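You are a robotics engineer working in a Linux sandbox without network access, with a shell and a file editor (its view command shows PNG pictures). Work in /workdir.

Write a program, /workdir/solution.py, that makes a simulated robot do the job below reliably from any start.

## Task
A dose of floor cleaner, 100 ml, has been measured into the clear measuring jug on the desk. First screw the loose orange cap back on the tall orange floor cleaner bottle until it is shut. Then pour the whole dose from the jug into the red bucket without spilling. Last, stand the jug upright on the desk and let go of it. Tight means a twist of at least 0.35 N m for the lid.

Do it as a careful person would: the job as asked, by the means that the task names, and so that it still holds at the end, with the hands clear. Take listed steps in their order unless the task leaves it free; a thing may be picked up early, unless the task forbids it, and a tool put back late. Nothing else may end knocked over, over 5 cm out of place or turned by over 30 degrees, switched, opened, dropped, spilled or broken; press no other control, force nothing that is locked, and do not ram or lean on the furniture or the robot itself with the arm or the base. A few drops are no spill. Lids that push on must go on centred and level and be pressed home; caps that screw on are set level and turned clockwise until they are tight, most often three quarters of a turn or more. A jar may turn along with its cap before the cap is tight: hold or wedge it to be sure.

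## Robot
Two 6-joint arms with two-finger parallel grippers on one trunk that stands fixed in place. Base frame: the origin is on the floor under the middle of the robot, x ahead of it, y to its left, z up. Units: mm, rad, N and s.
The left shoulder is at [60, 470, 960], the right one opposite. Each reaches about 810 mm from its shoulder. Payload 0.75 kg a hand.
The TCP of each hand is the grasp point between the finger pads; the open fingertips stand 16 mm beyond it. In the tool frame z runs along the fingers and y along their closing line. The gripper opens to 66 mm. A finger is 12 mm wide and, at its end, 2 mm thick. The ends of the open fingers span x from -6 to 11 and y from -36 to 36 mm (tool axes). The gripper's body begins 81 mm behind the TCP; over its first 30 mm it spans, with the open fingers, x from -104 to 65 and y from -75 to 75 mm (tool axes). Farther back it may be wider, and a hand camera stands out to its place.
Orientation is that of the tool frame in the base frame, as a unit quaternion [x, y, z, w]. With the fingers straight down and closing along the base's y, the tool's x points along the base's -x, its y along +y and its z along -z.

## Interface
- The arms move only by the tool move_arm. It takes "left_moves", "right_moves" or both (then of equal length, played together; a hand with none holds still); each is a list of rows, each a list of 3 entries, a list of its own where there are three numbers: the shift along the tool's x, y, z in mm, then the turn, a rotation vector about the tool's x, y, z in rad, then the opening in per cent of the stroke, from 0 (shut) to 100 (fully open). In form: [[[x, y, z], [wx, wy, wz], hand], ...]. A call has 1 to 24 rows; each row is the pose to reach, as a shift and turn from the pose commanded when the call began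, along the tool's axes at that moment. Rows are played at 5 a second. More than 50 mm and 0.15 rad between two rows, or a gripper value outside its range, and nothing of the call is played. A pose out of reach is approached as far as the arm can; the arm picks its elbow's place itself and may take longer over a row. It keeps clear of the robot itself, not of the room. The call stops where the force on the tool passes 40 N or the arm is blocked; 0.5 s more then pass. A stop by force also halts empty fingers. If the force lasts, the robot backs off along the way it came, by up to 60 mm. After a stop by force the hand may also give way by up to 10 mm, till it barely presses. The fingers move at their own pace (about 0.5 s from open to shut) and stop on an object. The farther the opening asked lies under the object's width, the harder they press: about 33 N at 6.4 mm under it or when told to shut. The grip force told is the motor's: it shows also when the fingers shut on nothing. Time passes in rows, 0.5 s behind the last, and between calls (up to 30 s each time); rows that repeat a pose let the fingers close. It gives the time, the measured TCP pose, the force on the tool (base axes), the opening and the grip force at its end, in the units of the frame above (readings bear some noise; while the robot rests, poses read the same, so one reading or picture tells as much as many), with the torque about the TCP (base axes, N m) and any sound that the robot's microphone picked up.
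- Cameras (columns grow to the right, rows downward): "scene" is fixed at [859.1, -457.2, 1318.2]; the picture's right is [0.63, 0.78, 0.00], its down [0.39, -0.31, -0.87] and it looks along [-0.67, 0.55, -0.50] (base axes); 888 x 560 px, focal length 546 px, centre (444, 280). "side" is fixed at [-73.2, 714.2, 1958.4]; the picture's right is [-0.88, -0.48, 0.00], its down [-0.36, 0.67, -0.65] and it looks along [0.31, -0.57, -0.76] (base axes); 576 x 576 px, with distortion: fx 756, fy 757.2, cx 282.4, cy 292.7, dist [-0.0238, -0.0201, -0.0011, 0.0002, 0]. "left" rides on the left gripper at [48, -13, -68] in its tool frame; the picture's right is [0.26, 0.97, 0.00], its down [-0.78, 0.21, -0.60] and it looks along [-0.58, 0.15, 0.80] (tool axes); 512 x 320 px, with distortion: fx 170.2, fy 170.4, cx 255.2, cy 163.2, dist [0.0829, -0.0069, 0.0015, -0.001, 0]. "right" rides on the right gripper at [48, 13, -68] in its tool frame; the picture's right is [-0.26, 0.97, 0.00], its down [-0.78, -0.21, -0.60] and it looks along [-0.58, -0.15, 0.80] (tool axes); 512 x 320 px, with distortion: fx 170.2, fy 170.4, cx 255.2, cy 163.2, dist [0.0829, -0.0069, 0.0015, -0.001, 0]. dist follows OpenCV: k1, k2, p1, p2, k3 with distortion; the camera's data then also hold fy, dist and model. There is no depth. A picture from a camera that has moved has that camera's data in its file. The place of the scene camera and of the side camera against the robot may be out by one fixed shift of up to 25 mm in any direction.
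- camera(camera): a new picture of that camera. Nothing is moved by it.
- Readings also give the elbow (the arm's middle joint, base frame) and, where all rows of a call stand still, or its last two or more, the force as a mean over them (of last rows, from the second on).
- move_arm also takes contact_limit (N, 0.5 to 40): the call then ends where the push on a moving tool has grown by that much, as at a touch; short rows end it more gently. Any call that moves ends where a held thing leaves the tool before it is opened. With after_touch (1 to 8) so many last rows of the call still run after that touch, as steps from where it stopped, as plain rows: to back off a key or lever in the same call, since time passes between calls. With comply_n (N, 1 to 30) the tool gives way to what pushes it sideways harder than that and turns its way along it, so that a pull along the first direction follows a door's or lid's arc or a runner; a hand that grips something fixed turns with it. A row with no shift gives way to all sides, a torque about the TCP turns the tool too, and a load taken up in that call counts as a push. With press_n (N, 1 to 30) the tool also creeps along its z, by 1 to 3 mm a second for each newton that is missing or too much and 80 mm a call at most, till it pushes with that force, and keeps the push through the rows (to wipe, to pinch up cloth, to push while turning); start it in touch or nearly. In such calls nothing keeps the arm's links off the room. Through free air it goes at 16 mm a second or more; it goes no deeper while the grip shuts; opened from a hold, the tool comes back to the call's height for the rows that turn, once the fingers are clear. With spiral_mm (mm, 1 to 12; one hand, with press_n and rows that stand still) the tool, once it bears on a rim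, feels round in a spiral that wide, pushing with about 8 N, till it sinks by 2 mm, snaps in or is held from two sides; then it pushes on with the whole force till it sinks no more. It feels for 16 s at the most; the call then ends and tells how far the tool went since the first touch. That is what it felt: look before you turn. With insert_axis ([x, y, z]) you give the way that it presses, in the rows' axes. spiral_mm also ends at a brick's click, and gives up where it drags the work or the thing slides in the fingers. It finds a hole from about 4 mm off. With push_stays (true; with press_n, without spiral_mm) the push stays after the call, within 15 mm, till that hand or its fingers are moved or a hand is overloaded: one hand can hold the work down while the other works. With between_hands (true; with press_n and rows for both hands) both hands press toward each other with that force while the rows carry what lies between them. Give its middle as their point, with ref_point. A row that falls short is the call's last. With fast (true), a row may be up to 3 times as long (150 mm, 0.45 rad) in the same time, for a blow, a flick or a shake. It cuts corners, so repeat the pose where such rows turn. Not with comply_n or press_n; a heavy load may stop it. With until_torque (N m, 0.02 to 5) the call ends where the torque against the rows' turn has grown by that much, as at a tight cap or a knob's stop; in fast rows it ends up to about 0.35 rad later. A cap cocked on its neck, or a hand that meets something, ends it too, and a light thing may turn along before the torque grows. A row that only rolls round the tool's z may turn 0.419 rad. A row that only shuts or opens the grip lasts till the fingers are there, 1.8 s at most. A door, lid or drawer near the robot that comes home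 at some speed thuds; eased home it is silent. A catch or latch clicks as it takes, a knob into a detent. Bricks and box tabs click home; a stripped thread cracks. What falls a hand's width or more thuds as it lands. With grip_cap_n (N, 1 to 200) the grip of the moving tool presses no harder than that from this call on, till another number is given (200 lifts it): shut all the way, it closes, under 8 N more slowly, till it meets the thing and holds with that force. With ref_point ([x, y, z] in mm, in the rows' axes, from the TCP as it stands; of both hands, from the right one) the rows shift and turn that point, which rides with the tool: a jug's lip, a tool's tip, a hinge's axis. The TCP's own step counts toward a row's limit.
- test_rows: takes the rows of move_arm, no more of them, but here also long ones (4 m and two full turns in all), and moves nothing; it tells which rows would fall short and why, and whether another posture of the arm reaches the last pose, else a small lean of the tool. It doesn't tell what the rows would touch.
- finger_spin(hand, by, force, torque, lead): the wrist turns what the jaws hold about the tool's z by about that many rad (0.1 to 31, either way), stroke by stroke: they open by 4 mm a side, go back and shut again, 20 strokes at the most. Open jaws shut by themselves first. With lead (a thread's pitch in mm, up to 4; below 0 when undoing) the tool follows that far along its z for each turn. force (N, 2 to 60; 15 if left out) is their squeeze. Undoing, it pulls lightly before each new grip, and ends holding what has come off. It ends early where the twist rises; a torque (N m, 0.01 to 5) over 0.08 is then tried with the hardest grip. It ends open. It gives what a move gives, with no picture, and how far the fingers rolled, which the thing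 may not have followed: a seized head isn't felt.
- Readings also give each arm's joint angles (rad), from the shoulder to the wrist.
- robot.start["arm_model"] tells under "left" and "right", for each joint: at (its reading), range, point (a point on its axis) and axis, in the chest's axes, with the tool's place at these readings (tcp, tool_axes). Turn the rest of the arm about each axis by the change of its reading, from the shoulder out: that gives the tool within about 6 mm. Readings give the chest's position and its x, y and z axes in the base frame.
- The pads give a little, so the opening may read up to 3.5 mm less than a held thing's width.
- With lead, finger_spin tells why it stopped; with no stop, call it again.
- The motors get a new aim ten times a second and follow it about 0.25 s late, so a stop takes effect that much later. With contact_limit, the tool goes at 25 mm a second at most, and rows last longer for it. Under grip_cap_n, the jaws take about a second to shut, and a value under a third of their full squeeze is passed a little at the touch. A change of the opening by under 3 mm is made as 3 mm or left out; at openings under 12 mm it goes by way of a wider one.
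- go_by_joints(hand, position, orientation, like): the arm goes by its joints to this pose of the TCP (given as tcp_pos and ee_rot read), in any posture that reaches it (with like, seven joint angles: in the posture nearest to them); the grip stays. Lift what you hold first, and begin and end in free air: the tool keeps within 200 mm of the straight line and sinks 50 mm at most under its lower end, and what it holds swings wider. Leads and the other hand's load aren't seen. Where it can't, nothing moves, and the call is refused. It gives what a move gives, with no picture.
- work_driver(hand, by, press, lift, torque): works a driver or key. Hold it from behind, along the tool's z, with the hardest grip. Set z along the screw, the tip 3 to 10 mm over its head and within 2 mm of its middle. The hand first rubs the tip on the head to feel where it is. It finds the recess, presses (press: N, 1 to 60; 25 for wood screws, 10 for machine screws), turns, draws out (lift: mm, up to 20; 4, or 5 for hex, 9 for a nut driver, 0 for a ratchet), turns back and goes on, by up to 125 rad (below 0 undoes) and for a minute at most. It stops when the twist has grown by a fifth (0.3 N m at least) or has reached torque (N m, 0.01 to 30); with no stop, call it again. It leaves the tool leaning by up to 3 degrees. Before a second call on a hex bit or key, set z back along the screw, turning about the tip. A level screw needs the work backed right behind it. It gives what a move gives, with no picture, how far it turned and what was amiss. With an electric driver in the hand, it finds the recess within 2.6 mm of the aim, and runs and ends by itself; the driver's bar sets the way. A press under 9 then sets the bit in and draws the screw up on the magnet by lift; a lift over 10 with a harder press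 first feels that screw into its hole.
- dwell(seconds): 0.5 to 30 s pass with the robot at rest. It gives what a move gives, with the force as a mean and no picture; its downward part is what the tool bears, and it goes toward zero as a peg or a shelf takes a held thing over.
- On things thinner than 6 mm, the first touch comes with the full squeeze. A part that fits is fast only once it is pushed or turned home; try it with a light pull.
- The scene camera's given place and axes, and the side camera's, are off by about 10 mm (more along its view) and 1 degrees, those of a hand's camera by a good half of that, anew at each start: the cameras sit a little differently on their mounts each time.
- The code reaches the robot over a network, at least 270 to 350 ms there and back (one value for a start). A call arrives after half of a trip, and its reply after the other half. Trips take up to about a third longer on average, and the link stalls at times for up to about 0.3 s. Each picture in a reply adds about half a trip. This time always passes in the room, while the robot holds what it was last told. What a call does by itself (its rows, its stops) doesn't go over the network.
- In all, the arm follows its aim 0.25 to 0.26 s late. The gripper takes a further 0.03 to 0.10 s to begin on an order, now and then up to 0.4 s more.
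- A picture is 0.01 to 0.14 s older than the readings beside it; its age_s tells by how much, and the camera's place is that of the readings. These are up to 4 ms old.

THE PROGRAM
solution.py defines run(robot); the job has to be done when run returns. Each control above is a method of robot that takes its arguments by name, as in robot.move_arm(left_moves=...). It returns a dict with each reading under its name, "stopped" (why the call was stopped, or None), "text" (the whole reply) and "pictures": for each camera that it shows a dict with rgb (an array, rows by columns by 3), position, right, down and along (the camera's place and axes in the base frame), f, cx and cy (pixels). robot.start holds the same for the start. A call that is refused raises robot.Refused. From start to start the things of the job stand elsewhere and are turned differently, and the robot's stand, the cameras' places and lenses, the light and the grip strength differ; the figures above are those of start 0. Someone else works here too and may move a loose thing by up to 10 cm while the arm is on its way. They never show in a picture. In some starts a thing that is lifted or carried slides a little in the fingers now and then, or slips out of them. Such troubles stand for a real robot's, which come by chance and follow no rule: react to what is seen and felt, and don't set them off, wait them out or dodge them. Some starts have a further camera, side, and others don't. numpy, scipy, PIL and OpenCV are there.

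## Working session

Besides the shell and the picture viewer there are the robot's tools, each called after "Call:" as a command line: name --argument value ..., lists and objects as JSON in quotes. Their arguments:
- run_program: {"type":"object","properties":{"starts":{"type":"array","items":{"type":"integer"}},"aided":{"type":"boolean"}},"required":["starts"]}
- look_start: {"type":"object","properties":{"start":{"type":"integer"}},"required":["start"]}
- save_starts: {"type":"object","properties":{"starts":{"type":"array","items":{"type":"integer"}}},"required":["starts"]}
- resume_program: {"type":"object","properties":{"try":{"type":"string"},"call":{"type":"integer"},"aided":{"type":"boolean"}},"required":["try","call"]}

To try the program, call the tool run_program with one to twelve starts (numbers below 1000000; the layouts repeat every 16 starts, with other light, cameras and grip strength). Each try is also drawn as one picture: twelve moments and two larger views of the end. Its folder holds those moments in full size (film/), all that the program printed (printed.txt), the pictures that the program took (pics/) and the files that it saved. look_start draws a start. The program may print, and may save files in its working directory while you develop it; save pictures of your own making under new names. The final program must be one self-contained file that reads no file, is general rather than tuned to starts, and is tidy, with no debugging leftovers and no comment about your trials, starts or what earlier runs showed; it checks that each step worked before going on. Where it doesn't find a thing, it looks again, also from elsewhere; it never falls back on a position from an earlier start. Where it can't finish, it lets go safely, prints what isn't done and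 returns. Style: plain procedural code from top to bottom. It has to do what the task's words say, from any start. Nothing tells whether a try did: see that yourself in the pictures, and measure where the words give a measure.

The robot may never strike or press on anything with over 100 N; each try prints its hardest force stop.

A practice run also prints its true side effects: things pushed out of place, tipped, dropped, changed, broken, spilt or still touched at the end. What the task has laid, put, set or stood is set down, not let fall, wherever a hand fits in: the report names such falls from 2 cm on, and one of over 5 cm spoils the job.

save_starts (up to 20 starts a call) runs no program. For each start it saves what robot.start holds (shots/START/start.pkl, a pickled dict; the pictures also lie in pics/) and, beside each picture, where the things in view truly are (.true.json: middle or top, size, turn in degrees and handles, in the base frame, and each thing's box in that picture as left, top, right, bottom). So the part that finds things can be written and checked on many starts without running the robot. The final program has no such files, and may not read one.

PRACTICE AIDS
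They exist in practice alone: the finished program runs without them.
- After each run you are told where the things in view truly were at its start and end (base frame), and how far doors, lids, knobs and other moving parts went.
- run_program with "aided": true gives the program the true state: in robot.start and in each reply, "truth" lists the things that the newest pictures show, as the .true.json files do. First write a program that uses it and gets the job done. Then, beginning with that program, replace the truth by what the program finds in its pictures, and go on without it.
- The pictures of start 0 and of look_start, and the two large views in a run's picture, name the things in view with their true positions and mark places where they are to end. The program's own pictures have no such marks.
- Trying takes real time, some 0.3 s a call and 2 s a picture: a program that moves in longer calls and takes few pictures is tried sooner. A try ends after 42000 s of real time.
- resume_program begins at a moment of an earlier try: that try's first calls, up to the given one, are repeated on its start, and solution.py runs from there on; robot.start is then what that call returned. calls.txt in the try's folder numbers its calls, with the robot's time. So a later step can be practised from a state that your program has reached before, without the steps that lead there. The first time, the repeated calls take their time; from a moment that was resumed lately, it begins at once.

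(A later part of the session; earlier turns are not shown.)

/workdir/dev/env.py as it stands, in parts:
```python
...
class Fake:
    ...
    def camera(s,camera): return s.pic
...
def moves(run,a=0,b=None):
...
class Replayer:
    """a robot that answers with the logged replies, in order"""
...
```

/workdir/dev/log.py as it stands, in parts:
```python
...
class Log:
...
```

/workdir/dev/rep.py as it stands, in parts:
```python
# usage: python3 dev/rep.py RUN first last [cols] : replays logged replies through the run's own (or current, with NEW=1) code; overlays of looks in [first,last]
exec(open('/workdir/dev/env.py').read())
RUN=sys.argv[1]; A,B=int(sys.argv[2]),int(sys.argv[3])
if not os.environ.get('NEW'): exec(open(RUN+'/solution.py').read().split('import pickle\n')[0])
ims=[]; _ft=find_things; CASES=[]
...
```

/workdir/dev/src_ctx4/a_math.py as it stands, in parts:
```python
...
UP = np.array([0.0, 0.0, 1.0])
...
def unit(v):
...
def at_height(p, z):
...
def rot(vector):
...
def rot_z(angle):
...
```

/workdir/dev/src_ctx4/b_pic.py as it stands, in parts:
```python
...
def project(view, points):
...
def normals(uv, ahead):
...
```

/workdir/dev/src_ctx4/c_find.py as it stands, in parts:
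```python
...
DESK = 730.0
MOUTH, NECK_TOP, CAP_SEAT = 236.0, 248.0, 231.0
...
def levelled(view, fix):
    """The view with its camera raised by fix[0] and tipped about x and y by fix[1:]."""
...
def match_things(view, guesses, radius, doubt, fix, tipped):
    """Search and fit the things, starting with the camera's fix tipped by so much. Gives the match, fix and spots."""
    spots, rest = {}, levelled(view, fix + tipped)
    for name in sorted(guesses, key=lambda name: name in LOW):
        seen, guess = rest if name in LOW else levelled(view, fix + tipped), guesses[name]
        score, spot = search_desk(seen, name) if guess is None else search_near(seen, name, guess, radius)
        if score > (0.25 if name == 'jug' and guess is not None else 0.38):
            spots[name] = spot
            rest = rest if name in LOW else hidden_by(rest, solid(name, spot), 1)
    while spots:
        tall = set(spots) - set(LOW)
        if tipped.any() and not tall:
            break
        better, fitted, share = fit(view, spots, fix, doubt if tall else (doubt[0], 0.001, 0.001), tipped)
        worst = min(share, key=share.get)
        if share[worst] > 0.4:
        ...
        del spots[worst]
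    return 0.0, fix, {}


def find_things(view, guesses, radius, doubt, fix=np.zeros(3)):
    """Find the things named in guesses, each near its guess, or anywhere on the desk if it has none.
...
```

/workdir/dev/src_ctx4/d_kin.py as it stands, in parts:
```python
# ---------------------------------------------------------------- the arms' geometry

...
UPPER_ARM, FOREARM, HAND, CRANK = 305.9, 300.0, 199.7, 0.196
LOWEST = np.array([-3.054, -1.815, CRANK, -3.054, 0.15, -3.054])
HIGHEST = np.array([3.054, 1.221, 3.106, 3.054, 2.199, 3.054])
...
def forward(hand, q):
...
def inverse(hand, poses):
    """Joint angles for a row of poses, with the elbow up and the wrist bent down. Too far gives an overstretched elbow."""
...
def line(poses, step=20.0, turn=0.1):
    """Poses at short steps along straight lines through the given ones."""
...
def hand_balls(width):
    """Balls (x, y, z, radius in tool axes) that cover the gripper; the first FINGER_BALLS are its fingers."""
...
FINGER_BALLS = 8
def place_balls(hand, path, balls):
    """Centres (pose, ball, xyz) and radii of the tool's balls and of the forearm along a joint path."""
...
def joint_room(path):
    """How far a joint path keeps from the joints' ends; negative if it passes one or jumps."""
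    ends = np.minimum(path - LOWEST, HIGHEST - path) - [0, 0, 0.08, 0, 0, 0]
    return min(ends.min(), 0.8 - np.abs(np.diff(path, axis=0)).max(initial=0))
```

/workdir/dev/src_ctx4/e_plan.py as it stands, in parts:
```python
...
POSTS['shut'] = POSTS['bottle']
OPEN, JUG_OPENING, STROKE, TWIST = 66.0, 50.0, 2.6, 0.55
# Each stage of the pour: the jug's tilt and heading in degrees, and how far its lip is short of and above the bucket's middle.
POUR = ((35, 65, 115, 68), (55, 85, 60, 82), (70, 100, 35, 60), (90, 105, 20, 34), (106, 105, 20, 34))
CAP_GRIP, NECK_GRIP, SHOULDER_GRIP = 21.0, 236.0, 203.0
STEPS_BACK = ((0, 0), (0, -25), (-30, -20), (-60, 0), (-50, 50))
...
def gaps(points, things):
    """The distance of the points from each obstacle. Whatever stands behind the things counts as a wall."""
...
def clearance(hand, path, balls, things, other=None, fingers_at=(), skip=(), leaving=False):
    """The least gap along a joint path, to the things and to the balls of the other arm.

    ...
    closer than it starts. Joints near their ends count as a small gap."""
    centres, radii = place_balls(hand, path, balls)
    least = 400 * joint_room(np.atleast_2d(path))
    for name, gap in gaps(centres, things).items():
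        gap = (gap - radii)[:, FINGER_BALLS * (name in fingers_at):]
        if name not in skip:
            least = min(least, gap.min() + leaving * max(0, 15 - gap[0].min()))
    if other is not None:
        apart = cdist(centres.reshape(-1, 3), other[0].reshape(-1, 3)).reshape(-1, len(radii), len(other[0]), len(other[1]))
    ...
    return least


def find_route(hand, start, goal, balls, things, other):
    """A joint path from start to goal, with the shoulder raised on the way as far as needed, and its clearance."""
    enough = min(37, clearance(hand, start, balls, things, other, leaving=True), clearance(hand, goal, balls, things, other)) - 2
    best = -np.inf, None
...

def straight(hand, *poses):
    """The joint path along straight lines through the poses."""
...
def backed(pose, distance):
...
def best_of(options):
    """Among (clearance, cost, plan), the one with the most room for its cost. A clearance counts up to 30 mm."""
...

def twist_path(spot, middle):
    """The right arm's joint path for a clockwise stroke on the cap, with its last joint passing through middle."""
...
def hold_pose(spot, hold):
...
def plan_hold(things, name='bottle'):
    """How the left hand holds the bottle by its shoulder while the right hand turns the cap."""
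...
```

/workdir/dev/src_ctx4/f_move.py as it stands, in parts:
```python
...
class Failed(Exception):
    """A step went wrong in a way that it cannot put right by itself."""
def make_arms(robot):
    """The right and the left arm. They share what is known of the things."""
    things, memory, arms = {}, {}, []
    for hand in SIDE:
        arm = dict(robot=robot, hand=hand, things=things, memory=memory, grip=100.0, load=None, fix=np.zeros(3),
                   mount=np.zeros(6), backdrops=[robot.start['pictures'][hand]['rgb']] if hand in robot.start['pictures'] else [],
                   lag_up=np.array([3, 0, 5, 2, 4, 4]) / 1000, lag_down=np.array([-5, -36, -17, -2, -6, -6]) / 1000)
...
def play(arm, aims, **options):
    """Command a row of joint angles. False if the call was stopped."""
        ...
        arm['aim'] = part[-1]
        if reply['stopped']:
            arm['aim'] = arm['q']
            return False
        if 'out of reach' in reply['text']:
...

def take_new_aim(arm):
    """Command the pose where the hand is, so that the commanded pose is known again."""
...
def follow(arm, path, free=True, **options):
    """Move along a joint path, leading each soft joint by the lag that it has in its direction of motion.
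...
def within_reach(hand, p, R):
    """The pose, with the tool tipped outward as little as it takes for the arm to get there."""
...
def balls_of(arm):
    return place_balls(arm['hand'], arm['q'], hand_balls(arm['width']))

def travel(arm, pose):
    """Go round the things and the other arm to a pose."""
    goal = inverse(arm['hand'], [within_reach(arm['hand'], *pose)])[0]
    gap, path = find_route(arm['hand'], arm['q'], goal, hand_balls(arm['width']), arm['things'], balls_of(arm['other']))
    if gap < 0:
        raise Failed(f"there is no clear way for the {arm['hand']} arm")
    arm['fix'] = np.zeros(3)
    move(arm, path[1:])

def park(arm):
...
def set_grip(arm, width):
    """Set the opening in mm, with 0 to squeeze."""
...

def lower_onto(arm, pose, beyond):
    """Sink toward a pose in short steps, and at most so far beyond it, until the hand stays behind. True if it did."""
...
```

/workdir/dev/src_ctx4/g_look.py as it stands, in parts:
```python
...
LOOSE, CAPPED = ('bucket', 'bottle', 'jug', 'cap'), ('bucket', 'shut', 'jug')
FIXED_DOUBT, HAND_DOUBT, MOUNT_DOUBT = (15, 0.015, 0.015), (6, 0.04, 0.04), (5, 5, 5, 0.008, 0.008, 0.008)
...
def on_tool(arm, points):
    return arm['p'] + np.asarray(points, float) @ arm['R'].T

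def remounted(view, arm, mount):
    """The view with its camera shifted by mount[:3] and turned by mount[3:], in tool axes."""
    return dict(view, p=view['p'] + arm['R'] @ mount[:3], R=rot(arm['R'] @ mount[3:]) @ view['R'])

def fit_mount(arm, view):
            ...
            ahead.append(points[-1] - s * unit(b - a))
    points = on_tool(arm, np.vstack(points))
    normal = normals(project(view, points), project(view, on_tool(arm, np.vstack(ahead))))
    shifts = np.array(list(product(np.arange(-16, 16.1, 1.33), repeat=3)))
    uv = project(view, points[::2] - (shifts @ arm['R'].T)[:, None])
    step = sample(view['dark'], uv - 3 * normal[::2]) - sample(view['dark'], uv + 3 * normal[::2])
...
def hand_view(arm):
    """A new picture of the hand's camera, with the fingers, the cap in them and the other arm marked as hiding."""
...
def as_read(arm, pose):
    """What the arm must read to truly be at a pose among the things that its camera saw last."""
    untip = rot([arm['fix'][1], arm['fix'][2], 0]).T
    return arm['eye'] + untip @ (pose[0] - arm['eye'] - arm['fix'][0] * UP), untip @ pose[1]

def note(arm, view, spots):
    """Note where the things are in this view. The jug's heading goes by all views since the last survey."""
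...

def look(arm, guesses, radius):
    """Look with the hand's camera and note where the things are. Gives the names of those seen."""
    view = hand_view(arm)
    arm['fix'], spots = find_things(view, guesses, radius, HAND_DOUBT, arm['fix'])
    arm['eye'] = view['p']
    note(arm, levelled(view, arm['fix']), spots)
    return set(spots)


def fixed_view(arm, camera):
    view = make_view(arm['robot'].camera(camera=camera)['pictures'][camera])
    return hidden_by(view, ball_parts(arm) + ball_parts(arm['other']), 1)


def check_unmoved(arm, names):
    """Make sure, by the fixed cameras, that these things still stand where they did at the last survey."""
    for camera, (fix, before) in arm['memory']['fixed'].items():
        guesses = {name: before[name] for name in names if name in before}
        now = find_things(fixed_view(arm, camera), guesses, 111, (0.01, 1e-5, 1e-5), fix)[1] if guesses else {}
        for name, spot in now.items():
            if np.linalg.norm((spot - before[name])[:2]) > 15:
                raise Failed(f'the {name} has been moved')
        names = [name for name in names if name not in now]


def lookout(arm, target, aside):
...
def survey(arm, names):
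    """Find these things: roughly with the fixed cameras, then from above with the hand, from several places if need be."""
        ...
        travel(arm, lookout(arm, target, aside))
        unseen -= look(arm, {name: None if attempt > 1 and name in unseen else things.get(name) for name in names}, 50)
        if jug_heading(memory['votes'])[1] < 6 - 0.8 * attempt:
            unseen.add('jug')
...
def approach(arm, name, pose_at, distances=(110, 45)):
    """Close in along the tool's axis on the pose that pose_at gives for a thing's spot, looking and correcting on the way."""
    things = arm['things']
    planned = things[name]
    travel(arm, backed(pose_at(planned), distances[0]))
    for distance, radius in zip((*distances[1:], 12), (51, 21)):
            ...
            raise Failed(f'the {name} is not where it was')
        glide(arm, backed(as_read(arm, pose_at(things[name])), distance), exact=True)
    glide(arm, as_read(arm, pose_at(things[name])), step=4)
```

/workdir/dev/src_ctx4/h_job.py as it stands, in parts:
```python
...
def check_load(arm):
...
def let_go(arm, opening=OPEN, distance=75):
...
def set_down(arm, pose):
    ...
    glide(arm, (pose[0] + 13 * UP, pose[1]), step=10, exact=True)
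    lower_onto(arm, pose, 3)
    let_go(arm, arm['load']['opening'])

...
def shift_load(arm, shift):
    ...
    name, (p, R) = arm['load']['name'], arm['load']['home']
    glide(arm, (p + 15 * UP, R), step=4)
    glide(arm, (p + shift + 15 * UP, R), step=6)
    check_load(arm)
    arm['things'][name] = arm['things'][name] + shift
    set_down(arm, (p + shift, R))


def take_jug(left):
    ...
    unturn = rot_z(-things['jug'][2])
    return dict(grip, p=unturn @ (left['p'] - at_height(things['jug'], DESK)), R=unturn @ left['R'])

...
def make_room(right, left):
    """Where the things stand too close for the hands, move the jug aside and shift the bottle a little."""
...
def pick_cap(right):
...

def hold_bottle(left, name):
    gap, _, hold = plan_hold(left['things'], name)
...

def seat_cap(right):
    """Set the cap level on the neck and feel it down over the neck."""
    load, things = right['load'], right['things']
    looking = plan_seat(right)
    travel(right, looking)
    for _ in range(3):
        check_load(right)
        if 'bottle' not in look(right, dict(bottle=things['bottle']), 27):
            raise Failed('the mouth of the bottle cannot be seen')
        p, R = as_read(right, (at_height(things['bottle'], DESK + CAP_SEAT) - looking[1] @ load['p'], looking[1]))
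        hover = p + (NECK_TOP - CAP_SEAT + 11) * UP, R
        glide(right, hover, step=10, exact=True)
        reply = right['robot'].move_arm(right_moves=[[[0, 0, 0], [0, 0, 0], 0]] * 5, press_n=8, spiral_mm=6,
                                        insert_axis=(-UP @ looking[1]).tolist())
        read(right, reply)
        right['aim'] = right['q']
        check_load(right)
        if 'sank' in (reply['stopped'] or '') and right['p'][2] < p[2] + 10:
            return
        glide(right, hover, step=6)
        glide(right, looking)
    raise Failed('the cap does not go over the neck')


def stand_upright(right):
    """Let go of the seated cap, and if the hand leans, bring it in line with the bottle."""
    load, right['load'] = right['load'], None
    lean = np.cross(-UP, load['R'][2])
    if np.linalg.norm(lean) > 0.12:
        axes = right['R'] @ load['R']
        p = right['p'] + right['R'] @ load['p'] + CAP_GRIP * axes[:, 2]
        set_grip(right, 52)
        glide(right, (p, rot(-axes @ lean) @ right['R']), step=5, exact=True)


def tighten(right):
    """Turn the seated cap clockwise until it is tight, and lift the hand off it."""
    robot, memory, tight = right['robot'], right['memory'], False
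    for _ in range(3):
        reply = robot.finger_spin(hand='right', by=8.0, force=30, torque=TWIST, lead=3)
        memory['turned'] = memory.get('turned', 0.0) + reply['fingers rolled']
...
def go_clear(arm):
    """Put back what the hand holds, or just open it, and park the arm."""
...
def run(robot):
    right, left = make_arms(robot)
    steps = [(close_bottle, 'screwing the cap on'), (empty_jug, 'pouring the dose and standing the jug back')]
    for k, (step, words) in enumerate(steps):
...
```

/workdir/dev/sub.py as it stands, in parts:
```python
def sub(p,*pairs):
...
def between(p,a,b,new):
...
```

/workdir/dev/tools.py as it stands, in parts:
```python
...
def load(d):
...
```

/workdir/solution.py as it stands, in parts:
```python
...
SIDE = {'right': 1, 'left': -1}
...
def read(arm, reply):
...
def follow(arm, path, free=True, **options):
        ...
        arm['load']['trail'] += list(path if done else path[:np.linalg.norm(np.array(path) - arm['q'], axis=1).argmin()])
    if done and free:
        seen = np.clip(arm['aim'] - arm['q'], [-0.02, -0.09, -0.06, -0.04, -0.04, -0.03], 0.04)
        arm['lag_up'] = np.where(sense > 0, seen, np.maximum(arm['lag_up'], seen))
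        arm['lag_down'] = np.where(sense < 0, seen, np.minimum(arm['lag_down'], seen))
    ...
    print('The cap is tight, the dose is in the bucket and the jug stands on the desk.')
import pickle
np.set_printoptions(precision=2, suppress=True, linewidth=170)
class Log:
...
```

```bash
cd /workdir && cat > dev/lagdata.py <<'E'
# collects (q, sense, seen, load, travelled) for free moves of logged runs -> /tmp/lags.pkl
exec(open('/workdir/dev/env.py').read())
OUT={}
for RUN in sys.argv[1:]:
    G={}; src=open(RUN+'/solution.py').read().split('import pickle\n')[0]
    src=src.replace("    if done and free:\n","    if done and free:\n        REC.append((arm['hand'],arm['q'].copy(),sense.copy(),arm['aim']-arm['q'],arm['load'] and arm['load']['name'],arm['robot'].n,path[-1]-arm['q']))\n")
    G['REC']=[]; G['print']=lambda *a:None; exec(src,G)
    try: G['run'](Replayer(RUN))
    except (StopIteration,RuntimeError) as e: pass
    OUT[RUN]=G['REC']
pickle.dump(OUT,open('/tmp/lags.pkl','wb'))
E
timeout 570 python3 dev/lagdata.py runs/019_start1 runs/019_start2 runs/019_start4 runs/019_start3
python3 - <<'E'
exec(open('/workdir/dev/env.py').read())
D=pickle.load(open('/tmp/lags.pkl','rb'))
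import itertools
for run,rec in D.items():
  for hand in SIDE:
    r=[x for x in rec if x[0]==hand and x[4]!='bottle']
    if len(r)<12: continue
    q=np.array([x[1] for x in r]); s=np.array([x[2] for x in r]); y=np.array([x[3] for x in r])*1000
    out=[]
    for j in range(6):
        m=s[:,j]!=0
        up,dn=y[s[:,j]>0,j],y[s[:,j]<0,j]
        out.append('%5.1f±%3.1f/%5.1f±%3.1f'%(np.median(up),up.std(),np.median(dn),dn.std()))
    print(run[-6:],hand[0],len(r),' | '.join(out))
r=[x for x in D['runs/019_start2'] if x[0]=='right']
for x in r[:45]: print(x[5],x[1][1:3],x[2][1:3],(x[3][1:3]*1000).round(0),(x[6][1:3]*1000).round(0),x[4] or '')
E
```

```text
start1 r 34   2.4±3.5/ -3.4±3.6 |   0.4±10.6/-33.0±12.6 |   6.7±7.5/ -9.3±12.4 |  10.4±6.3/ -0.6±5.5 |   4.2±9.8/ -6.8±6.1 |   2.0±2.2/ -3.2±3.1
start1 l 58   2.5±2.4/ -3.5±9.5 |   1.0±8.7/-21.8±15.6 |   3.7±5.6/ -9.9±5.8 |   1.9±7.7/ -4.4±5.8 |   4.0±4.1/ -5.7±3.9 |   6.6±4.7/  0.6±8.9
start2 r 35   3.4±3.3/ -1.3±14.0 |  15.5±15.8/-17.4±17.5 |  10.3±10.6/ -9.1±16.8 |  -1.8±11.3/ -2.5±14.1 |   6.9±9.8/ -3.5±8.4 |   5.6±9.7/ -0.6±11.5
start4 r 101   4.4±2.8/ -2.1±3.8 |   2.2±4.2/-38.2±14.3 |   4.9±6.5/ -6.3±6.7 |  12.8±6.4/ 10.3±6.1 |  -0.1±5.2/ -6.1±4.6 |  -1.0±7.0/ -5.1±6.1
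start4 l 13   3.1±3.9/ -3.3±2.4 |  -2.7±0.9/-13.7±15.3 |   1.7±3.4/ -7.3±4.6 |   7.4±4.3/  1.6±4.1 |   5.6±1.9/ -0.8±3.6 |   8.4±3.9/  6.9±2.3
start3 r 20  -1.4±2.9/ -6.9±2.0 |   1.8±3.4/-23.7±12.0 |   6.1±1.7/ -5.4±5.4 |   9.6±3.9/  9.5±2.0 |   3.0±3.6/ -7.2±3.4 |  -3.4±1.9/ -4.7±3.5
4 [-0.05  1.51] [ 1. -1.] [ -2. -10.] [-2.  7.] 
6 [0.18 1.16] [ 1. -1.] [  3. -10.] [5. 0.] 
8 [0.75 0.46] [ 1. -1.] [-18.  21.] [-21.  31.] 
10 [0.71 0.66] [-1.  1.] [-61.  43.] [-25.  22.] 
11 [0.67 0.7 ] [-1.  1.] [-47.  16.] [ 13. -24.] 
12 [0.68 0.69] [ 1. -1.] [-6.  6.] [ 12. -10.] 
13 [0.7  0.67] [ 1. -1.] [-15.  18.] [-9. 11.] 
15 [0.69 0.78] [1. 1.] [-9. 13.] [ 6. -5.] 
16 [0.69 0.78] [ 1. -1.] [-4.  6.] [ 6. -7.] 
17 [0.7  0.78] [ 1. -1.] [-7.  3.] [-3. -3.] 
18 [0.7  0.76] [-1. -1.] [-52.  23.] [-4. 19.] 
19 [0.71 0.81] [1. 1.] [-14.  20.] [-7. -2.] 
21 [0.72 0.77] [ 1. -1.] [-17.  -4.] [ -3. -24.] bottle
24 [0.63 0.87] [ 1. -1.] [14. -8.] [31. -4.] bottle
25 [0.71 0.76] [ 1. -1.] [ 21. -18.] [  8. -10.] bottle
26 [0.72 0.75] [ 1. -1.] [ 19. -15.] [-2.  3.] bottle
27 [0.69 0.78] [-1.  1.] [-23.  -7.] [ 29. -27.] bottle
28 [0.7  0.79] [ 1. -1.] [ 40. -47.] [ 21. -32.] bottle
36 [0.74 0.51] [ 1. -1.] [ 28. -37.] [-12.  10.] 
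38 [-0.5   1.64] [-1.  1.] [-2. -0.] [21.  7.] 
42 [-0.03  1.48] [ 1. -1.] [ 23. -21.] [-5. 16.] 
44 [0.17 1.19] [ 1. -1.] [ 28. -26.] [ 5. -5.] 
46 [0.19 1.16] [ 1. -1.] [ 23. -18.] [-5.  8.] 
49 [0.26 2.04] [1. 1.] [18.  4.] [-5.  5.] 
51 [0.42 2.  ] [ 1. -1.] [20. -9.] [2. 9.] 
52 [0.42 2.01] [1. 1.] [18. 11.] [-3.  7.] 
53 [0.42 2.02] [-1.  1.] [-6.  7.] [-5. -4.] 
54 [0.42 2.01] [-1. -1.] [-11.  -9.] [-5. -0.] 
56 [0.55 1.96] [ 1. -1.] [15. -6.] [-2.  3.] 
57 [0.55 1.96] [-1.  1.] [-15.  10.] [-4.  3.] 
58 [0.55 1.96] [-1.  1.] [-17.  10.] [-2.  0.] 
59 [0.55 1.96] [-1.  0.] [-20.   8.] [-2. -2.] 
60 [0.58 1.94] [ 1. -1.] [15. -8.] [ 0. -2.] 
62 [0.31 2.05] [-1.  1.] [-26.  10.] [-6. -1.] cap
64 [-0.5   1.67] [-1. -1.] [ -0. -24.] [ 25. -16.] cap
78 [0.7  0.71] [ 1. -1.] [ 27. -33.] [12. -9.] cap
80 [0.78 0.58] [ 1. -1.] [ 24. -32.] [-3.  1.] cap
83 [0.7  0.74] [-1. -1.] [ -9. -14.] [-7. 18.] 
84 [0.69 0.76] [-1.  1.] [-15.  13.] [-6.  3.] 
85 [0.69 0.78] [-1.  1.] [-21.  -0.] [ -6. -13.] 
86 [0.69 0.76] [-1. -1.] [-26.  -9.] [-4.  5.] 
```

```bash
cd /workdir; cat > /tmp/k.py <<'E'
exec(open('/workdir/dev/env.py').read())
from scipy.optimize import minimize
D=pickle.load(open('/tmp/lags.pkl','rb'))
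STOPS={r:{h:[i for i,(n,kw,o) in enumerate(load(r)) if n!='camera' and (o.get('stopped') or n=='go_by_joints') and (h+'_moves' in kw or kw.get('hand')==h)] for h in SIDE} for r in D}
def err(h,q,e): return np.linalg.norm(forward(h,q+e)[0]-forward(h,q)[0])
def seqs():
    for run,rec in D.items():
        for h in SIDE:
            r=[x for x in rec if x[0]==h]
            if len(r)>5: yield h,r,STOPS[run][h]
def old():
    E=[]
    for h,r,st in seqs():
        for x in r: E.append((err(h,x[1],x[6]),x[4]))
    return E
HALF=np.array([3.5,19,10,2.5,5,3])/1e3; BIAS=np.array([0,-17,0,2,0,0])/1e3
def kal(p):
    qb,qh,rn,q0=np.abs(p); E=[]; S=np.array([.4,1.5,1,.6,.6,.5])
    for h,r,st in seqs():
        x=np.column_stack([BIAS,HALF]); P=np.array([np.diag([(.01*s)**2,(.003*s)**2]) for s in S]); qp=r[0][1]; n0=0
        for _,q,s,y,ld,n,_ in r:
            if any(n0<k<n for k in st): x[:,0]=0; P[:,0,0]+=(.005*S)**2
            d=min(np.linalg.norm(q-qp),1)+q0; qp=q; n0=n
            P=P+np.array([np.diag([(qb*k/1e3)**2,(qh*k/1e3)**2]) for k in S])*d
            H=np.column_stack([np.ones(6),s]); e=(y-(H*x).sum(1))*(s!=0); E.append((err(h,q,e),ld,d))
            K=np.einsum('jab,jb->ja',P,H); V=(K*H).sum(1)+(rn*S/1e3)**2; K=K/V[:,None]*(s!=0)[:,None]
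            x=x+K*e[:,None]; P=P-np.einsum('ja,jb->jab',K,K)*V[:,None,None]
    return E
def st(E): e=np.array([x[0] for x in E if x[1]!='bottle']); return np.r_[e.mean(),np.percentile(e,[50,75,90])]
print('old',st(old())); E=kal([10,3,2,.05]); print('kal',st(E)); near=np.array([x[2]<.25 for x in E])
print('near old',st([e for e,k in zip(old(),near) if k]),'kal',st([e for e,k in zip(E,near) if k]))
r=minimize(lambda p:st(kal(p))[0],[10,3,2,.05],method='Nelder-Mead',options=dict(maxfev=120)); print(r.x,st(kal(r.x)),st([e for e,k in zip(kal(r.x),near) if k]))
E
python3 /tmp/k.py
```

```text
old [4.23 2.79 5.51 8.9 ]
kal [4.47 3.32 6.29 9.69]
near old [2.86 2.05 3.44 5.51] kal [3.11 1.94 3.67 7.22]
[17.84  9.61 30.57 -0.19] [3.89 3.09 5.49 7.59] [3.28 2.33 4.38 6.74]
```

```bash
cd /workdir; cat > /tmp/ed.py <<'E'
exec(open('/workdir/dev/sub.py').read())
sub('src/d_kin.py', '''    """How far a joint path keeps from the joints' ends; negative if it passes one or jumps."""
    ends = np.minimum(path - LOWEST, HIGHEST - path) - [0, 0, 0.08, 0, 0, 0]
    return min(ends.min(), 0.8''', '''    """How far a joint path keeps from the joints' ends and the wrist from the shoulder's axis; negative if it jumps."""
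    ends = np.minimum(path - LOWEST, HIGHEST - path) - [0, 0, 0.08, 0, 0, 0]
    outward = np.sin(path[:, 1] + CRANK) + np.sin(path[:, 1] + path[:, 2])
    return min(ends.min(), outward.min() - 0.25, 0.8''')
between('src/e_plan.py', '    centres, radii = place_balls(hand, path, balls)\n    least', '\n\ndef find_route', '''    centres, radii = place_balls(hand, path, balls)
    found = [(gap - radii)[:, FINGER_BALLS * (name in fingers_at):] for name, gap in gaps(centres, things).items() if name not in skip]
    if other is not None:
        apart = cdist(centres.reshape(-1, 3), other[0].reshape(-1, 3)).reshape(-1, len(radii), len(other[0]), len(other[1]))
        found.append(apart.min(2) - radii[:, None] - other[1])
    return min(400 * joint_room(np.atleast_2d(path)), *(gap.min() + leaving * max(0, 15 - gap[0].min()) for gap in found))
''')
sub('src/e_plan.py', "OPEN, JUG_OPENING, STROKE, TWIST = 66.0, 50.0, 2.6, 0.55", "OPEN, JUG_OPENING, STROKE, TWIST = 66.0, 50.0, 2.4, 0.55",
 "CAP_GRIP, NECK_GRIP", """# The cap is hooked over the neck: how far its low edge is from the middle of the neck's top and above it, and its tilt.
HOOK, CAP_BORE = ((28, 14, 0.44), (28, -5, 0.44), (11, -5, 0.44), (11, -5, 0.0)), 17.0
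CAP_GRIP, NECK_GRIP""",
 "def twist_path(", '''def cap_pose(load, R, ahead, neck, out, up, tilt):
    """The hand's pose that has the cap's edge so far ahead of and above the neck's top, and the cap tilted down that way."""
    tip = rot(tilt * np.cross(UP, ahead))
    return neck + out * ahead + up * UP - tip @ (CAP_BORE * ahead + R @ load['p']), tip @ R


def plan_seat(things, load):
    """The pose from which the right hand sees the bottle's mouth past the level cap, and the way to tilt the cap."""
    neck, options = at_height(things['bottle'], DESK + NECK_TOP), []
    for yaw, sense in product(np.arange(24) * np.pi / 12, (1, -1)):
        R = rot_z(yaw) @ load['R'].T
        ahead = sense * unit(np.cross(UP, R[:, 1]))
        looking = at_height(neck, DESK + MOUTH) - R @ [25, 0, 62], R
        path = straight('right', looking, *(cap_pose(load, R, ahead, neck, *way) for way in (*HOOK, (CAP_BORE, -18, 0))))
        gap = clearance('right', path, hand_balls(48)[FINGER_BALLS:], things, skip=('bottle',))
        options.append((gap, abs(path[-1, 5]) / 2 + 20 * max(0, 0.9 - path[:, 2].min()), (looking, ahead)))
    return best_of(options)


def twist_path(''')

sub('src/f_move.py', "load=None, fix=np.zeros(3),\n", "load=None, fix=np.zeros(3), offset=np.zeros(3),\n",
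 "        if reply['stopped']:\n            arm['aim'] = arm['q']\n", "        if reply['stopped']:\n            after_stop(arm, reply)\n",
 "def take_new_aim(", '''def after_stop(arm, reply):
    """After a stop the commanded pose is the measured one, and the joints lag alike both ways."""
    arm['aim'], arm['lag_up'] = arm['q'], (arm['lag_up'] - arm['lag_down']) / 2
    arm['lag_down'] = -arm['lag_up']
    if 'left the tool' in reply['stopped'] and arm['load']:
        name, arm['load'] = arm['load']['name'], None
        raise Failed(f'the {name} slipped out of the fingers')


def take_new_aim(''',
 """    return place_balls(arm['hand'], arm['q'], hand_balls(arm['width']))""",
 """    centres, radii = place_balls(arm['hand'], arm['q'], hand_balls(arm['width']))
    return centres + arm['offset'], radii""",
 """    goal = inverse(arm['hand'], [within_reach(arm['hand'], *pose)])[0]
    gap, path = find_route(arm['hand'], arm['q'], goal,""", """    start, goal = np.clip(arm['q'], LOWEST + 0.1, HIGHEST - 0.02), inverse(arm['hand'], [within_reach(arm['hand'], *pose)])[0]
    gap, path = find_route(arm['hand'], start, goal,""",
 "    arm['fix'] = np.zeros(3)\n", "    arm['fix'], arm['offset'] = np.zeros(3), np.zeros(3)\n")
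between('src/f_move.py', 'def lower_onto', None, '''def feel_down(arm, lowest):
    """Go on sinking in short steps until the hand stays behind. False if it gets down to the height lowest instead."""
    heights = [arm['p'][2]]
    while heights[-1] > lowest:
        here, below = inverse(arm['hand'], [(arm['p'], arm['R']), (arm['p'] - 1.5 * UP, arm['R'])])
        moved = play(arm, [arm['aim'] + below - here])
        heights.append(arm['p'][2])
        if not moved or len(heights) > 4 and heights[-4] - heights[-1] < 1.2:
            return True
    return False
''')

sub('src/c_find.py', "doubt if tall else (doubt[0]", "doubt if tall or len(spots) > 1 else (doubt[0]")
sub('src/g_look.py', "    return arm['p'] + np.asarray(points, float) @ arm['R'].T", "    return arm['p'] + arm['offset'] + np.asarray(points, float) @ arm['R'].T",
 "p=view['p'] + arm['R'] @ mount[:3]", "p=view['p'] + arm['offset'] + arm['R'] @ mount[:3]",
 "    points = on_tool(arm, np.vstack(points))\n", "    points, placed = on_tool(arm, np.vstack(points)), remounted(view, arm, np.zeros(6))\n",
 "    normal = normals(project(view, points), project(view, on_tool(arm, np.vstack(ahead))))", "    normal = normals(project(placed, points), project(placed, on_tool(arm, np.vstack(ahead))))",
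 "    uv = project(view, points[::2] -", "    uv = project(placed, points[::2] -",
 "    return arm['eye'] + untip @ (pose[0] - arm['eye'] - arm['fix'][0] * UP), untip @ pose[1]",
 "    return arm['eye'] + untip @ (pose[0] - arm['offset'] - arm['eye'] - arm['fix'][0] * UP), untip @ pose[1]")
between('src/g_look.py', 'def look(', 'def fixed_view', '''def look(arm, guesses, radius):
    """Look with the hand's camera. Gives the view and the spots of the things seen."""
    view = hand_view(arm)
    arm['fix'], spots = find_things(view, guesses, radius, HAND_DOUBT, arm['fix'])
    arm['eye'] = view['p'] - arm['offset']
    return levelled(view, arm['fix']), spots


def sight(arm, name, radius):
    """Look at a thing. What it seems to be off its known spot is the error of the arm's readings, if it has not been moved."""
    things, fix = arm['things'], arm['fix']
    view, spots = look(arm, things, radius)
    if name not in spots:
        arm['fix'] = fix
        view, spots = look(arm, {name: things[name]}, radius + 21)
    if name not in spots:
        raise Failed(f'the {name} is not where it was')
    error = at_height(things[name] - spots[name], 0)
    if np.linalg.norm(error) > 25 and check_unmoved(arm, [name]):
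        raise Failed(f'the {name} is not where it was')
    arm['offset'] = arm['offset'] + error
    note(arm, dict(view, p=view['p'] + error), {seen: spot + error for seen, spot in spots.items()})


''')
sub('src/g_look.py', '''still stand where they did at the last survey."""''', '''still stand where they did at the last survey.

    Gives the names of those that they cannot see."""''',
 "        names = [name for name in names if name not in now]\n", "        names = [name for name in names if name not in now]\n    return names\n",
 "        unseen -= look(arm, {name: None if attempt > 1 and name in unseen else things.get(name) for name in names}, 50)\n",
 "        view, spots = look(arm, {name: None if attempt > 1 and name in unseen else things.get(name) for name in names}, 50)\n        note(arm, view, spots)\n        unseen -= set(spots)\n")
between('src/g_look.py', "    planned = things[name]\n", "        glide(arm, backed(as_read", '''    travel(arm, backed(pose_at(things[name]), distances[0]))
    for distance, radius in zip((*distances[1:], 12), (51, 21)):
        sight(arm, name, radius)
''')

sub('src/h_job.py', "    lower_onto(arm, pose, 3)\n", "    glide(arm, (pose[0] + 7 * UP, pose[1]), step=2)\n    feel_down(arm, pose[0][2] - 8)\n",
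 "    glide(arm, (p + 15 * UP, R), step=4)\n", "    glide(arm, (p + 15 * UP, R), step=4, exact=True)\n",
 "    arm['things'][name] = arm['things'][name] + shift\n", "    arm['things'][name] = arm['things'][name] + shift\n    arm['load'].update(home=(p + shift, R), trail=[])\n",
 "at_height(things['jug'], DESK)), R=unturn", "at_height(things['jug'], DESK) + left['offset']), R=unturn")
between('src/h_job.py', 'def hold_bottle', '# ------------------------------------------------', '''def seat_cap(right):
    """Bring the cap over the neck. True if it went down on it.

    The cap fits closely and tips in the fingers if it is pressed on the rim. So the neck's height is felt first, then
    the tilted cap is hooked over the neck, draws the rocking bottle into line and is levelled."""
    load, things = right['load'], right['things']
    gap, _, (looking, ahead) = plan_seat(things, load)
    if gap < 0:
        raise Failed('there is no room to put the cap on')
    travel(right, looking)
    check_load(right)
    sight(right, 'bottle', 27)
    neck, aside = at_height(things['bottle'], DESK + NECK_TOP), 8 * np.cross(UP, ahead)

    def pose(out, up, tilt, beside=0):
        return as_read(right, cap_pose(load, looking[1], ahead, neck + beside, out, up, tilt))

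    glide(right, pose(CAP_BORE, 18, 0, aside), step=10, exact=True)
    glide(right, pose(CAP_BORE, 9, 0, aside), step=2)
    top = pose(CAP_BORE, 0, 0, aside)[0][2]
    if feel_down(right, top - 12):
        neck[2] += right['p'][2] - top
        follow(right, inverse('right', [pose(CAP_BORE, 12, 0, aside)]), free=False)
        glide(right, pose(*HOOK[0]), step=10, exact=True)
        for way in (HOOK[1], HOOK[1], HOOK[2], *np.linspace(HOOK[2], HOOK[3], 7)):
            glide(right, pose(*way), step=3)
    seated = pose(CAP_BORE, CAP_SEAT - NECK_TOP, 0)
    feel_down(right, seated[0][2] - 8)
    check_load(right)
    if right['p'][2] > seated[0][2] + 4.5:
        follow(right, inverse('right', [pose(CAP_BORE, 20, 0)]), free=False)
        return False
    follow(right, inverse('right', [(at_height(seated[0], right['p'][2]), seated[1])]), free=False)
    return True


def put_cap_on(right, left):
    things = right['things']
    survey(right, LOOSE)
    make_room(right, left)
    pick_cap(right)
    if not any(seat_cap(right) for _ in range(3)):
        raise Failed('the cap does not go over the neck')
    things['shut'] = things.pop('bottle')
    let_go(right)


def hold_bottle(left):
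    gap, _, hold = plan_hold(left['things'], 'shut')
    if gap < 0:
        raise Failed('there is no room for both hands at the bottle')
    approach(left, 'shut', lambda spot: hold_pose(spot, hold), (70, 45))
    set_grip(left, 0)
    if left['width'] < 30:
        raise Failed('the fingers missed the bottle')
    return hold


def stroke(right, pose, turn):
    """Take the cap at this pose, turn it clockwise and let go. Gives how far it went and whether the twist stopped it."""
    glide(right, pose, exact=True)
    set_grip(right, 0)
    if abs(right['width'] - 38.5) > 3.5:
        raise Failed('the fingers missed the cap')
    before, rows = right['q'][5], [[[0, 0, 0.45 * roll], [0, 0, roll], 0] for roll in np.linspace(0, turn, 25)[1:].tolist()]
    reply = right['robot'].move_arm(right_moves=rows, until_torque=TWIST)
    read(right, reply)
    right['memory']['turned'] += right['q'][5] - before
    if reply['stopped']:
        after_stop(right, reply)
    else:
        p, R = forward('right', right['aim'])
        right['aim'] = inverse('right', [(p + R @ rows[-1][0], R @ rot(rows[-1][1]))])[0]
    set_grip(right, 56)
    return right['q'][5] - before, 'torque grew' in (reply['stopped'] or '')


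def tighten_cap(right, left):
    """With the bottle held, turn the cap stroke by stroke until a fresh grip on it is stopped by the twist at once."""
    things = right['things']
    survey(right, CAPPED)
    park(right)
    hold = hold_bottle(left)
    R = forward('right', twist_path(things['shut'], hold['middle'])[0])[1]
    approach(right, 'shut', lambda spot: (at_height(spot, DESK + CAP_SEAT + CAP_GRIP), R), (90, 45))
    pose, stopped = as_read(right, (at_height(things['shut'], DESK + CAP_SEAT + CAP_GRIP), R)), False
    for _ in range(7):
        turned, stopped = stroke(right, pose, STROKE / 2 if stopped else STROKE)
        if stopped and turned < 0.35:
            break
    else:
        raise Failed('the cap does not get tight')
    if right['memory']['turned'] < 2.5:
        raise Failed('the cap is stuck before it is home')
    let_go(right)
    go_clear(left)
    go_clear(right)


''')
sub('src/h_job.py', "[(close_bottle, 'screwing the cap on'), (empty_jug,", "[(put_cap_on, 'putting the cap on'), (tighten_cap, 'screwing the cap tight'),\n             (empty_jug,")
sub('src/f_move.py', "things, memory, arms = {}, {}, []", "things, memory, arms = {}, dict(turned=0.0), []")
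E
python3 /tmp/ed.py && cat >> dev/log.py <<'E'
def with_pictures(robot):
    if 'scene' not in robot.start.get('pictures', {}):
        P = {}
        for c in ('scene', 'side', 'left', 'right'):
            if c in SIDE and robot.start[c + '_gripper_width'] < 65: continue
            try: P[c] = robot.r.camera(camera=c)['pictures'][c]
            except robot.Refused: pass
        robot.start['pictures'] = P
    return robot
def tr(robot, name, cam='right'):
    return ([t for t in robot.camera(camera=cam).get('truth', []) if t['name'].endswith(name)] or [dict(centre=None, tilt=None)])[0]
E
cat > dev/e16.py <<'E'
def run(robot):
    robot = with_pictures(Log(robot))
    right, left = make_arms(robot); things = right['things']
    survey(right, LOOSE); pick_cap(right)
    global glide, feel_down
    g, f = glide, feel_down; LOG = []
    def glide(arm, pose, **kw):
        g(arm, pose, **kw); LOG.append(arm['p'] - pose[0])
    def feel_down(arm, lowest):
        r = f(arm, lowest); print('   felt', r, (arm['p'][2] - lowest).round(1), tr(robot, 'lid')['centre']); return r
    p0 = right['load']['p'].copy()
    for d in ((0, 0), (4, 0), (-4, 0), (0, 4), (0, -4), (3, 3)):
        right['load']['p'] = p0 + np.r_[d, 0]; LOG.clear()
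        ok = seat_cap(right); l, b = tr(robot, 'lid'), tr(robot, 'bottle')
        print(d, ok, '#%d' % robot.n, l['centre'], l['tilt'], b['centre'], b['tilt'], 'dz', np.array(LOG)[:, 2].round(0))
        follow(right, inverse('right', line([(right['p'], right['R']), (at_height(right['p'], 1025), right['R'])], 3))[1:], free=False)
E
dev/build.sh dev/log.py dev/e16.py; sed -n 38,42p runs/019_start2/calls.txt
```

```text
38 71.1 s move_arm
39 72.7 s move_arm
40 73.0 s camera
41 74.0 s camera
42 79.6 s move_arm
```

Call:
resume_program --try "019_start2" --call 39 --aided true

```text
start 2: the program ran to its end; ended at 415 s after 257 calls; force stops 0; side effects: floor cleaner/cap is still touched; picture: runs/029_start2/film.png
truly, at the start (base frame, mm): cleaner bottle middle [465.0, -48.0, 854.0], turned 180.0 degrees; measuring jug middle [429.0, 66.0, 802.0], turned 4.0 degrees; bucket middle [450.0, 290.0, 862.0], turned -90.0 degrees; office desk top [450.0, 130.0, 730.0], turned -90.0 degrees; bucket handle middle [326.0, 290.0, 968.0], turned to 93.0 degrees (shut 93.0, open -93.0); keyboard mail key middle [478.0, -476.0, 746.0], slid to -0.0 (shut 0.0, open 2.0)
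truly, at the end (base frame, mm): cleaner bottle middle [410.0, -54.0, 854.0], turned 170.0 degrees; measuring jug middle [429.0, 66.0, 802.0], turned 4.0 degrees; bucket middle [450.0, 290.0, 862.0], turned -90.0 degrees; office desk top [450.0, 130.0, 730.0], turned -90.0 degrees; lid middle [412.0, -47.0, 1021.0], turned -164.0 degrees; bucket handle middle [326.0, 290.0, 968.0], turned to 93.0 degrees (shut 93.0, open -93.0); printer scan key middle [657.0, -12.0, 922.0], slid to -0.0 (shut 0.0, open 2.0); printer copy key middle [657.0, 24.0, 922.0], slid to -0.0 (shut 0.0, open 2.0); printer power key middle [657.0, 60.0, 922.0], slid to -0.0 (shut 0.0, open 2.0); ink hatch middle [746.0, 15.0, 936.0], turned to -0.0 degrees (shut 0.0, open 95.0); printer output flap middle [636.0, 185.0, 814.0], turned to 0.0 degrees (shut 0.0, open 90.0); keyboard space key middle [488.0, -320.0, 746.0], slid to -0.0 (shut 0.0, open 2.0); keyboard z key middle [515.0, -313.0, 746.0], slid to -0.0 (shut 0.0, open 2.0); keyboard a key middle [534.0, -310.0, 746.0], slid to -0.0 (shut 0.0, open 2.0); keyboard q key middle [554.0, -308.0, 746.0], slid to -0.0 (shut 0.0, open 2.0); keyboard x key middle [514.0, -332.0, 746.0], slid to -0.0 (shut 0.0, open 2.0)
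truly, parts that move: bucket handle turns from 93 (shut) to -93 (open) degrees: 93 at the start, 93 to 93 on the way, 93 at the end; keyboard mail key slides from 0 (shut) to 2 (open) mm: -0 at the start, -0 to -0 on the way, -0 at the end; printer scan key slides from 0 (shut) to 2 (open) mm: -0 at the start, -0 to -0 on the way, -0 at the end; printer copy key slides from 0 (shut) to 2 (open) mm: -0 at the start, -0 to -0 on the way, -0 at the end; printer power key slides from 0 (shut) to 2 (open) mm: -0 at the start, -0 to -0 on the way, -0 at the end; ink hatch turns from 0 (shut) to 95 (open) degrees: -0 at the start, -0 to -0 on the way, -0 at the end; printer output flap turns from 0 (shut) to 90 (open) degrees: 0 at the start, 0 to 0 on the way, 0 at the end; keyboard z key slides from 0 (shut) to 2 (open) mm: -0 at the start, -0 to -0 on the way, -0 at the end
   felt False -1.6 [414.0, -64.0, 992.0]
   felt True 11.0 [414.0, -64.0, 991.0]
(0, 0) True #47 [414.0, -56.0, 991.0] 5 [411.0, -54.0, 854.0] 0 dz [-0. -7.]
   felt True 0.0 [409.0, -69.0, 989.0]
   felt True 19.4 [415.0, -58.0, 983.0]
(4, 0) False #98 [405.0, -59.0, 1006.0] 43 [412.0, -54.0, 854.0] 0 dz [-3.  2. -1. -1. -1.  1.  1. -1. -0.  1.  1.  2.  1.]
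   felt True 7.7 [412.0, -71.0, 1000.0]
   felt True 21.9 [422.0, -60.0, 998.0]
(-4, 0) False #139 [411.0, -61.0, 1022.0] 44 [411.0, -54.0, 854.0] 0 dz [-1. -1. -1.  1.  1.  3. -3.  1. -0.  0.  1.  2.  3.]
   felt True 21.0 [412.0, -62.0, 999.0]
   felt True 22.6 [420.0, -53.0, 997.0]
(0, 4) False #176 [416.0, -56.0, 1008.0] 38 [410.0, -54.0, 854.0] 0 dz [-0.  3.  1.  2.  2. -0. -2. -1. -0.  1.  1.  2.  3.]
   felt True 20.0 [408.0, -72.0, 999.0]
   felt True 11.7 [424.0, -62.0, 988.0]
(0, -4) True #220 [415.0, -65.0, 991.0] 12 [408.0, -55.0, 855.0] 1 dz [-7.  2.  3.  2.  2.  5.  5.  6.  5. -8. -7. -6. -1.]
   felt True 24.5 [411.0, -61.0, 1018.0]
   felt True 18.2 [418.0, -54.0, 1011.0]
(3, 3) False #252 [414.0, -49.0, 1038.0] 7 [410.0, -54.0, 854.0] 0 dz [-0.  5.  1.  1. -0. -1. -2. -1.  1. -1.  1.  1.  0.]
```

```bash
cd /workdir
cat > /tmp/a.py <<'E'
exec(open('/workdir/dev/env.py').read())
RUN='runs/029_start2'; L=load(RUN)
moves(RUN,8,50)
ims=[]
for i,(n,kw,o) in enumerate(L[:100]):
    if n=='camera' and kw['camera']=='right':
        q=[x for x in L[:i] if x[0]!='camera'][-1][2]; R=Rotation.from_quat(q['right_ee_rot']).as_matrix()
        t=[t for t in o['truth'] if t['name']=='lid']
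        if t: print(i,'lid in tool',(np.array(t[0]['centre'])-q['right_tcp_pos'])@R,t[0]['tilt'],'z axis',R[:,2])
print(L[0][2].keys())
E
python3 /tmp/a.py | cut -c1-110
```

```text
8 move right [361.3, -184.2, 848.1] F [-6.3, -4.0, 3.4] Tz 0.01 w 65.7 
9 cam right
10 move right [365.2, -147.2, 801.3] F [-8.0, -7.9, 4.7] Tz 0.19 w 65.7 
11 move right [364.1, -146.9, 806.7] F [13.1, 9.5, -6.5] Tz 0.19 w 65.7 
12 move right [357.0, -147.8, 798.1] F [2.3, 2.1, 4.1] Tz -0.12 w 65.7 
13 move right [355.7, -151.2, 795.9] F [2.0, 3.8, 5.2] Tz 0.15 w 65.7 
14 cam right
15 move right [363.9, -136.9, 760.3] F [-8.1, -8.1, 6.4] Tz 0.18 w 65.7 
16 move right [361.1, -133.7, 760.4] F [-0.2, 0.3, -6.7] Tz -0.15 w 65.7 
17 move right [362.1, -135.5, 760.4] F [-2.5, 0.4, -8.9] Tz -0.2 w 65.7 
18 move right [364.1, -133.2, 763.1] F [11.8, 9.6, -8.5] Tz 0.21 w 65.7 
19 move right [361.9, -131.3, 749.1] F [-7.5, -7.6, 7.6] Tz 0.21 w 65.7 
20 move right [362.0, -130.5, 749.0] F [-6.7, -5.9, 5.8] Tz 0.07 w 39.0 
21 move right [351.2, -164.0, 833.3] F [10.0, 10.4, -8.4] Tz -0.18 w 39.0 
22 move right [356.6, -96.2, 1009.1] F [-9.1, -13.3, -6.1] Tz -0.11 w 39.0 
23 move right [355.2, -79.0, 1126.1] F [-9.3, -18.5, -12.6] Tz 0.15 w 39.0 
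24 move right [368.2, -50.8, 1016.6] F [0.6, 3.9, 7.2] Tz -0.21 w 39.0 
25 cam right
26 move right [412.5, -70.9, 1031.1] F [-16.9, -24.6, -11.9] Tz 0.1 w 39.0 
27 move right [413.3, -68.8, 1033.9] F [-16.6, -23.3, -11.5] Tz 0.09 w 39.0 
28 move right [413.2, -70.2, 1018.6] F [19.1, 27.6, 8.2] Tz -0.09 w 39.0 
29 move right [413.4, -69.9, 1018.7] F [16.1, 23.5, 7.4] Tz -0.12 w 39.0 
30 move right [413.5, -69.4, 1015.9] F [17.6, 25.4, 9.1] Tz -0.09 w 39.0 
31 move right [413.9, -69.4, 1012.1] F [19.4, 27.5, 7.3] Tz -0.09 w 39.0 
32 move right [414.0, -69.2, 1012.0] F [18.7, 26.5, 8.4] Tz -0.07 w 39.0 
33 move right [413.5, -69.5, 1009.8] F [18.0, 27.4, 7.6] Tz -0.13 w 39.0 
34 move right [413.7, -69.3, 1009.8] F [18.3, 26.8, 7.4] Tz -0.08 w 39.0 
35 move right [413.5, -69.6, 1007.6] F [19.2, 27.1, 8.0] Tz -0.12 w 39.0 
36 move right [413.6, -69.3, 1007.4] F [18.1, 27.0, 7.2] Tz -0.12 w 39.0 
37 move right [413.9, -69.1, 1006.1] F [17.3, 24.7, 7.9] Tz -0.12 w 39.0 
38 move right [413.3, -69.6, 1002.7] F [18.8, 27.0, 7.5] Tz -0.1 w 39.0 
39 cam right
40 move right [413.2, -69.7, 1002.1] F [17.6, 26.0, 7.0] Tz -0.14 w 39.0 
41 move right [413.1, -69.7, 1002.0] F [18.1, 25.1, 8.6] Tz -0.1 w 39.0 
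42 move right [413.2, -69.6, 1001.9] F [17.3, 24.9, 8.6] Tz -0.1 w 39.0 
43 move right [413.3, -69.6, 1001.8] F [16.9, 25.3, 9.2] Tz -0.1 w 39.0 
44 cam right
45 move right [412.7, -61.6, 1001.7] F [-15.3, -25.4, -9.2] Tz 0.06 w 39.0 
46 cam right
47 cam right
48 move right [412.8, -60.2, 1024.2] F [-16.7, -26.4, -11.8] Tz 0.12 w 39.0 
49 move right [371.0, -52.6, 1013.5] F [12.9, 23.7, 6.0] Tz -0.17 w 39.0 
4 lid in tool [120.93 -59.78 354.29] 0 z axis [ 0.24  0.33 -0.91]
6 lid in tool [ -4.51  -2.44 370.31] 0 z axis [ 0.06  0.08 -1.  ]
9 lid in tool [ 10.92  -3.43 118.91] 0 z axis [ 0.08  0.37 -0.93]
14 lid in tool [ 1.68  9.57 58.86] 0 z axis [ 0.08  0.37 -0.93]
25 lid in tool [-5.5  -5.74  9.1 ] 4 z axis [ 0.39 -0.09 -0.92]
39 lid in tool [-3.78 -6.63  9.39] 5 z axis [ 0.29 -0.16 -0.94]
44 lid in tool [-3.89 -6.55  9.51] 5 z axis [ 0.3  -0.15 -0.94]
46 lid in tool [-3.29 -6.62  9.64] 5 z axis [ 0.3  -0.15 -0.94]
47 lid in tool [-3.29 -6.62  9.64] 5 z axis [ 0.3  -0.15 -0.94]
50 lid in tool [-5.37 -6.45  9.13] 4 z axis [ 0.38 -0.08 -0.92]
77 lid in tool [-4.38 -5.73  8.72] 6 z axis [ 0.4  -0.05 -0.92]
95 lid in tool [-5.62 -5.51  8.74] 43 z axis [ 0.39 -0.06 -0.92]
97 lid in tool [-5.29 -6.43  6.8 ] 43 z axis [ 0.38 -0.07 -0.92]
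98 lid in tool [-5.29 -6.43  6.8 ] 43 z axis [ 0.38 -0.07 -0.92]
dict_keys(['stopped', 'text', 't', 'left_tcp_pos', 'left_ee_rot', 'left_force', 'left_mean force', 'left_wrist
```

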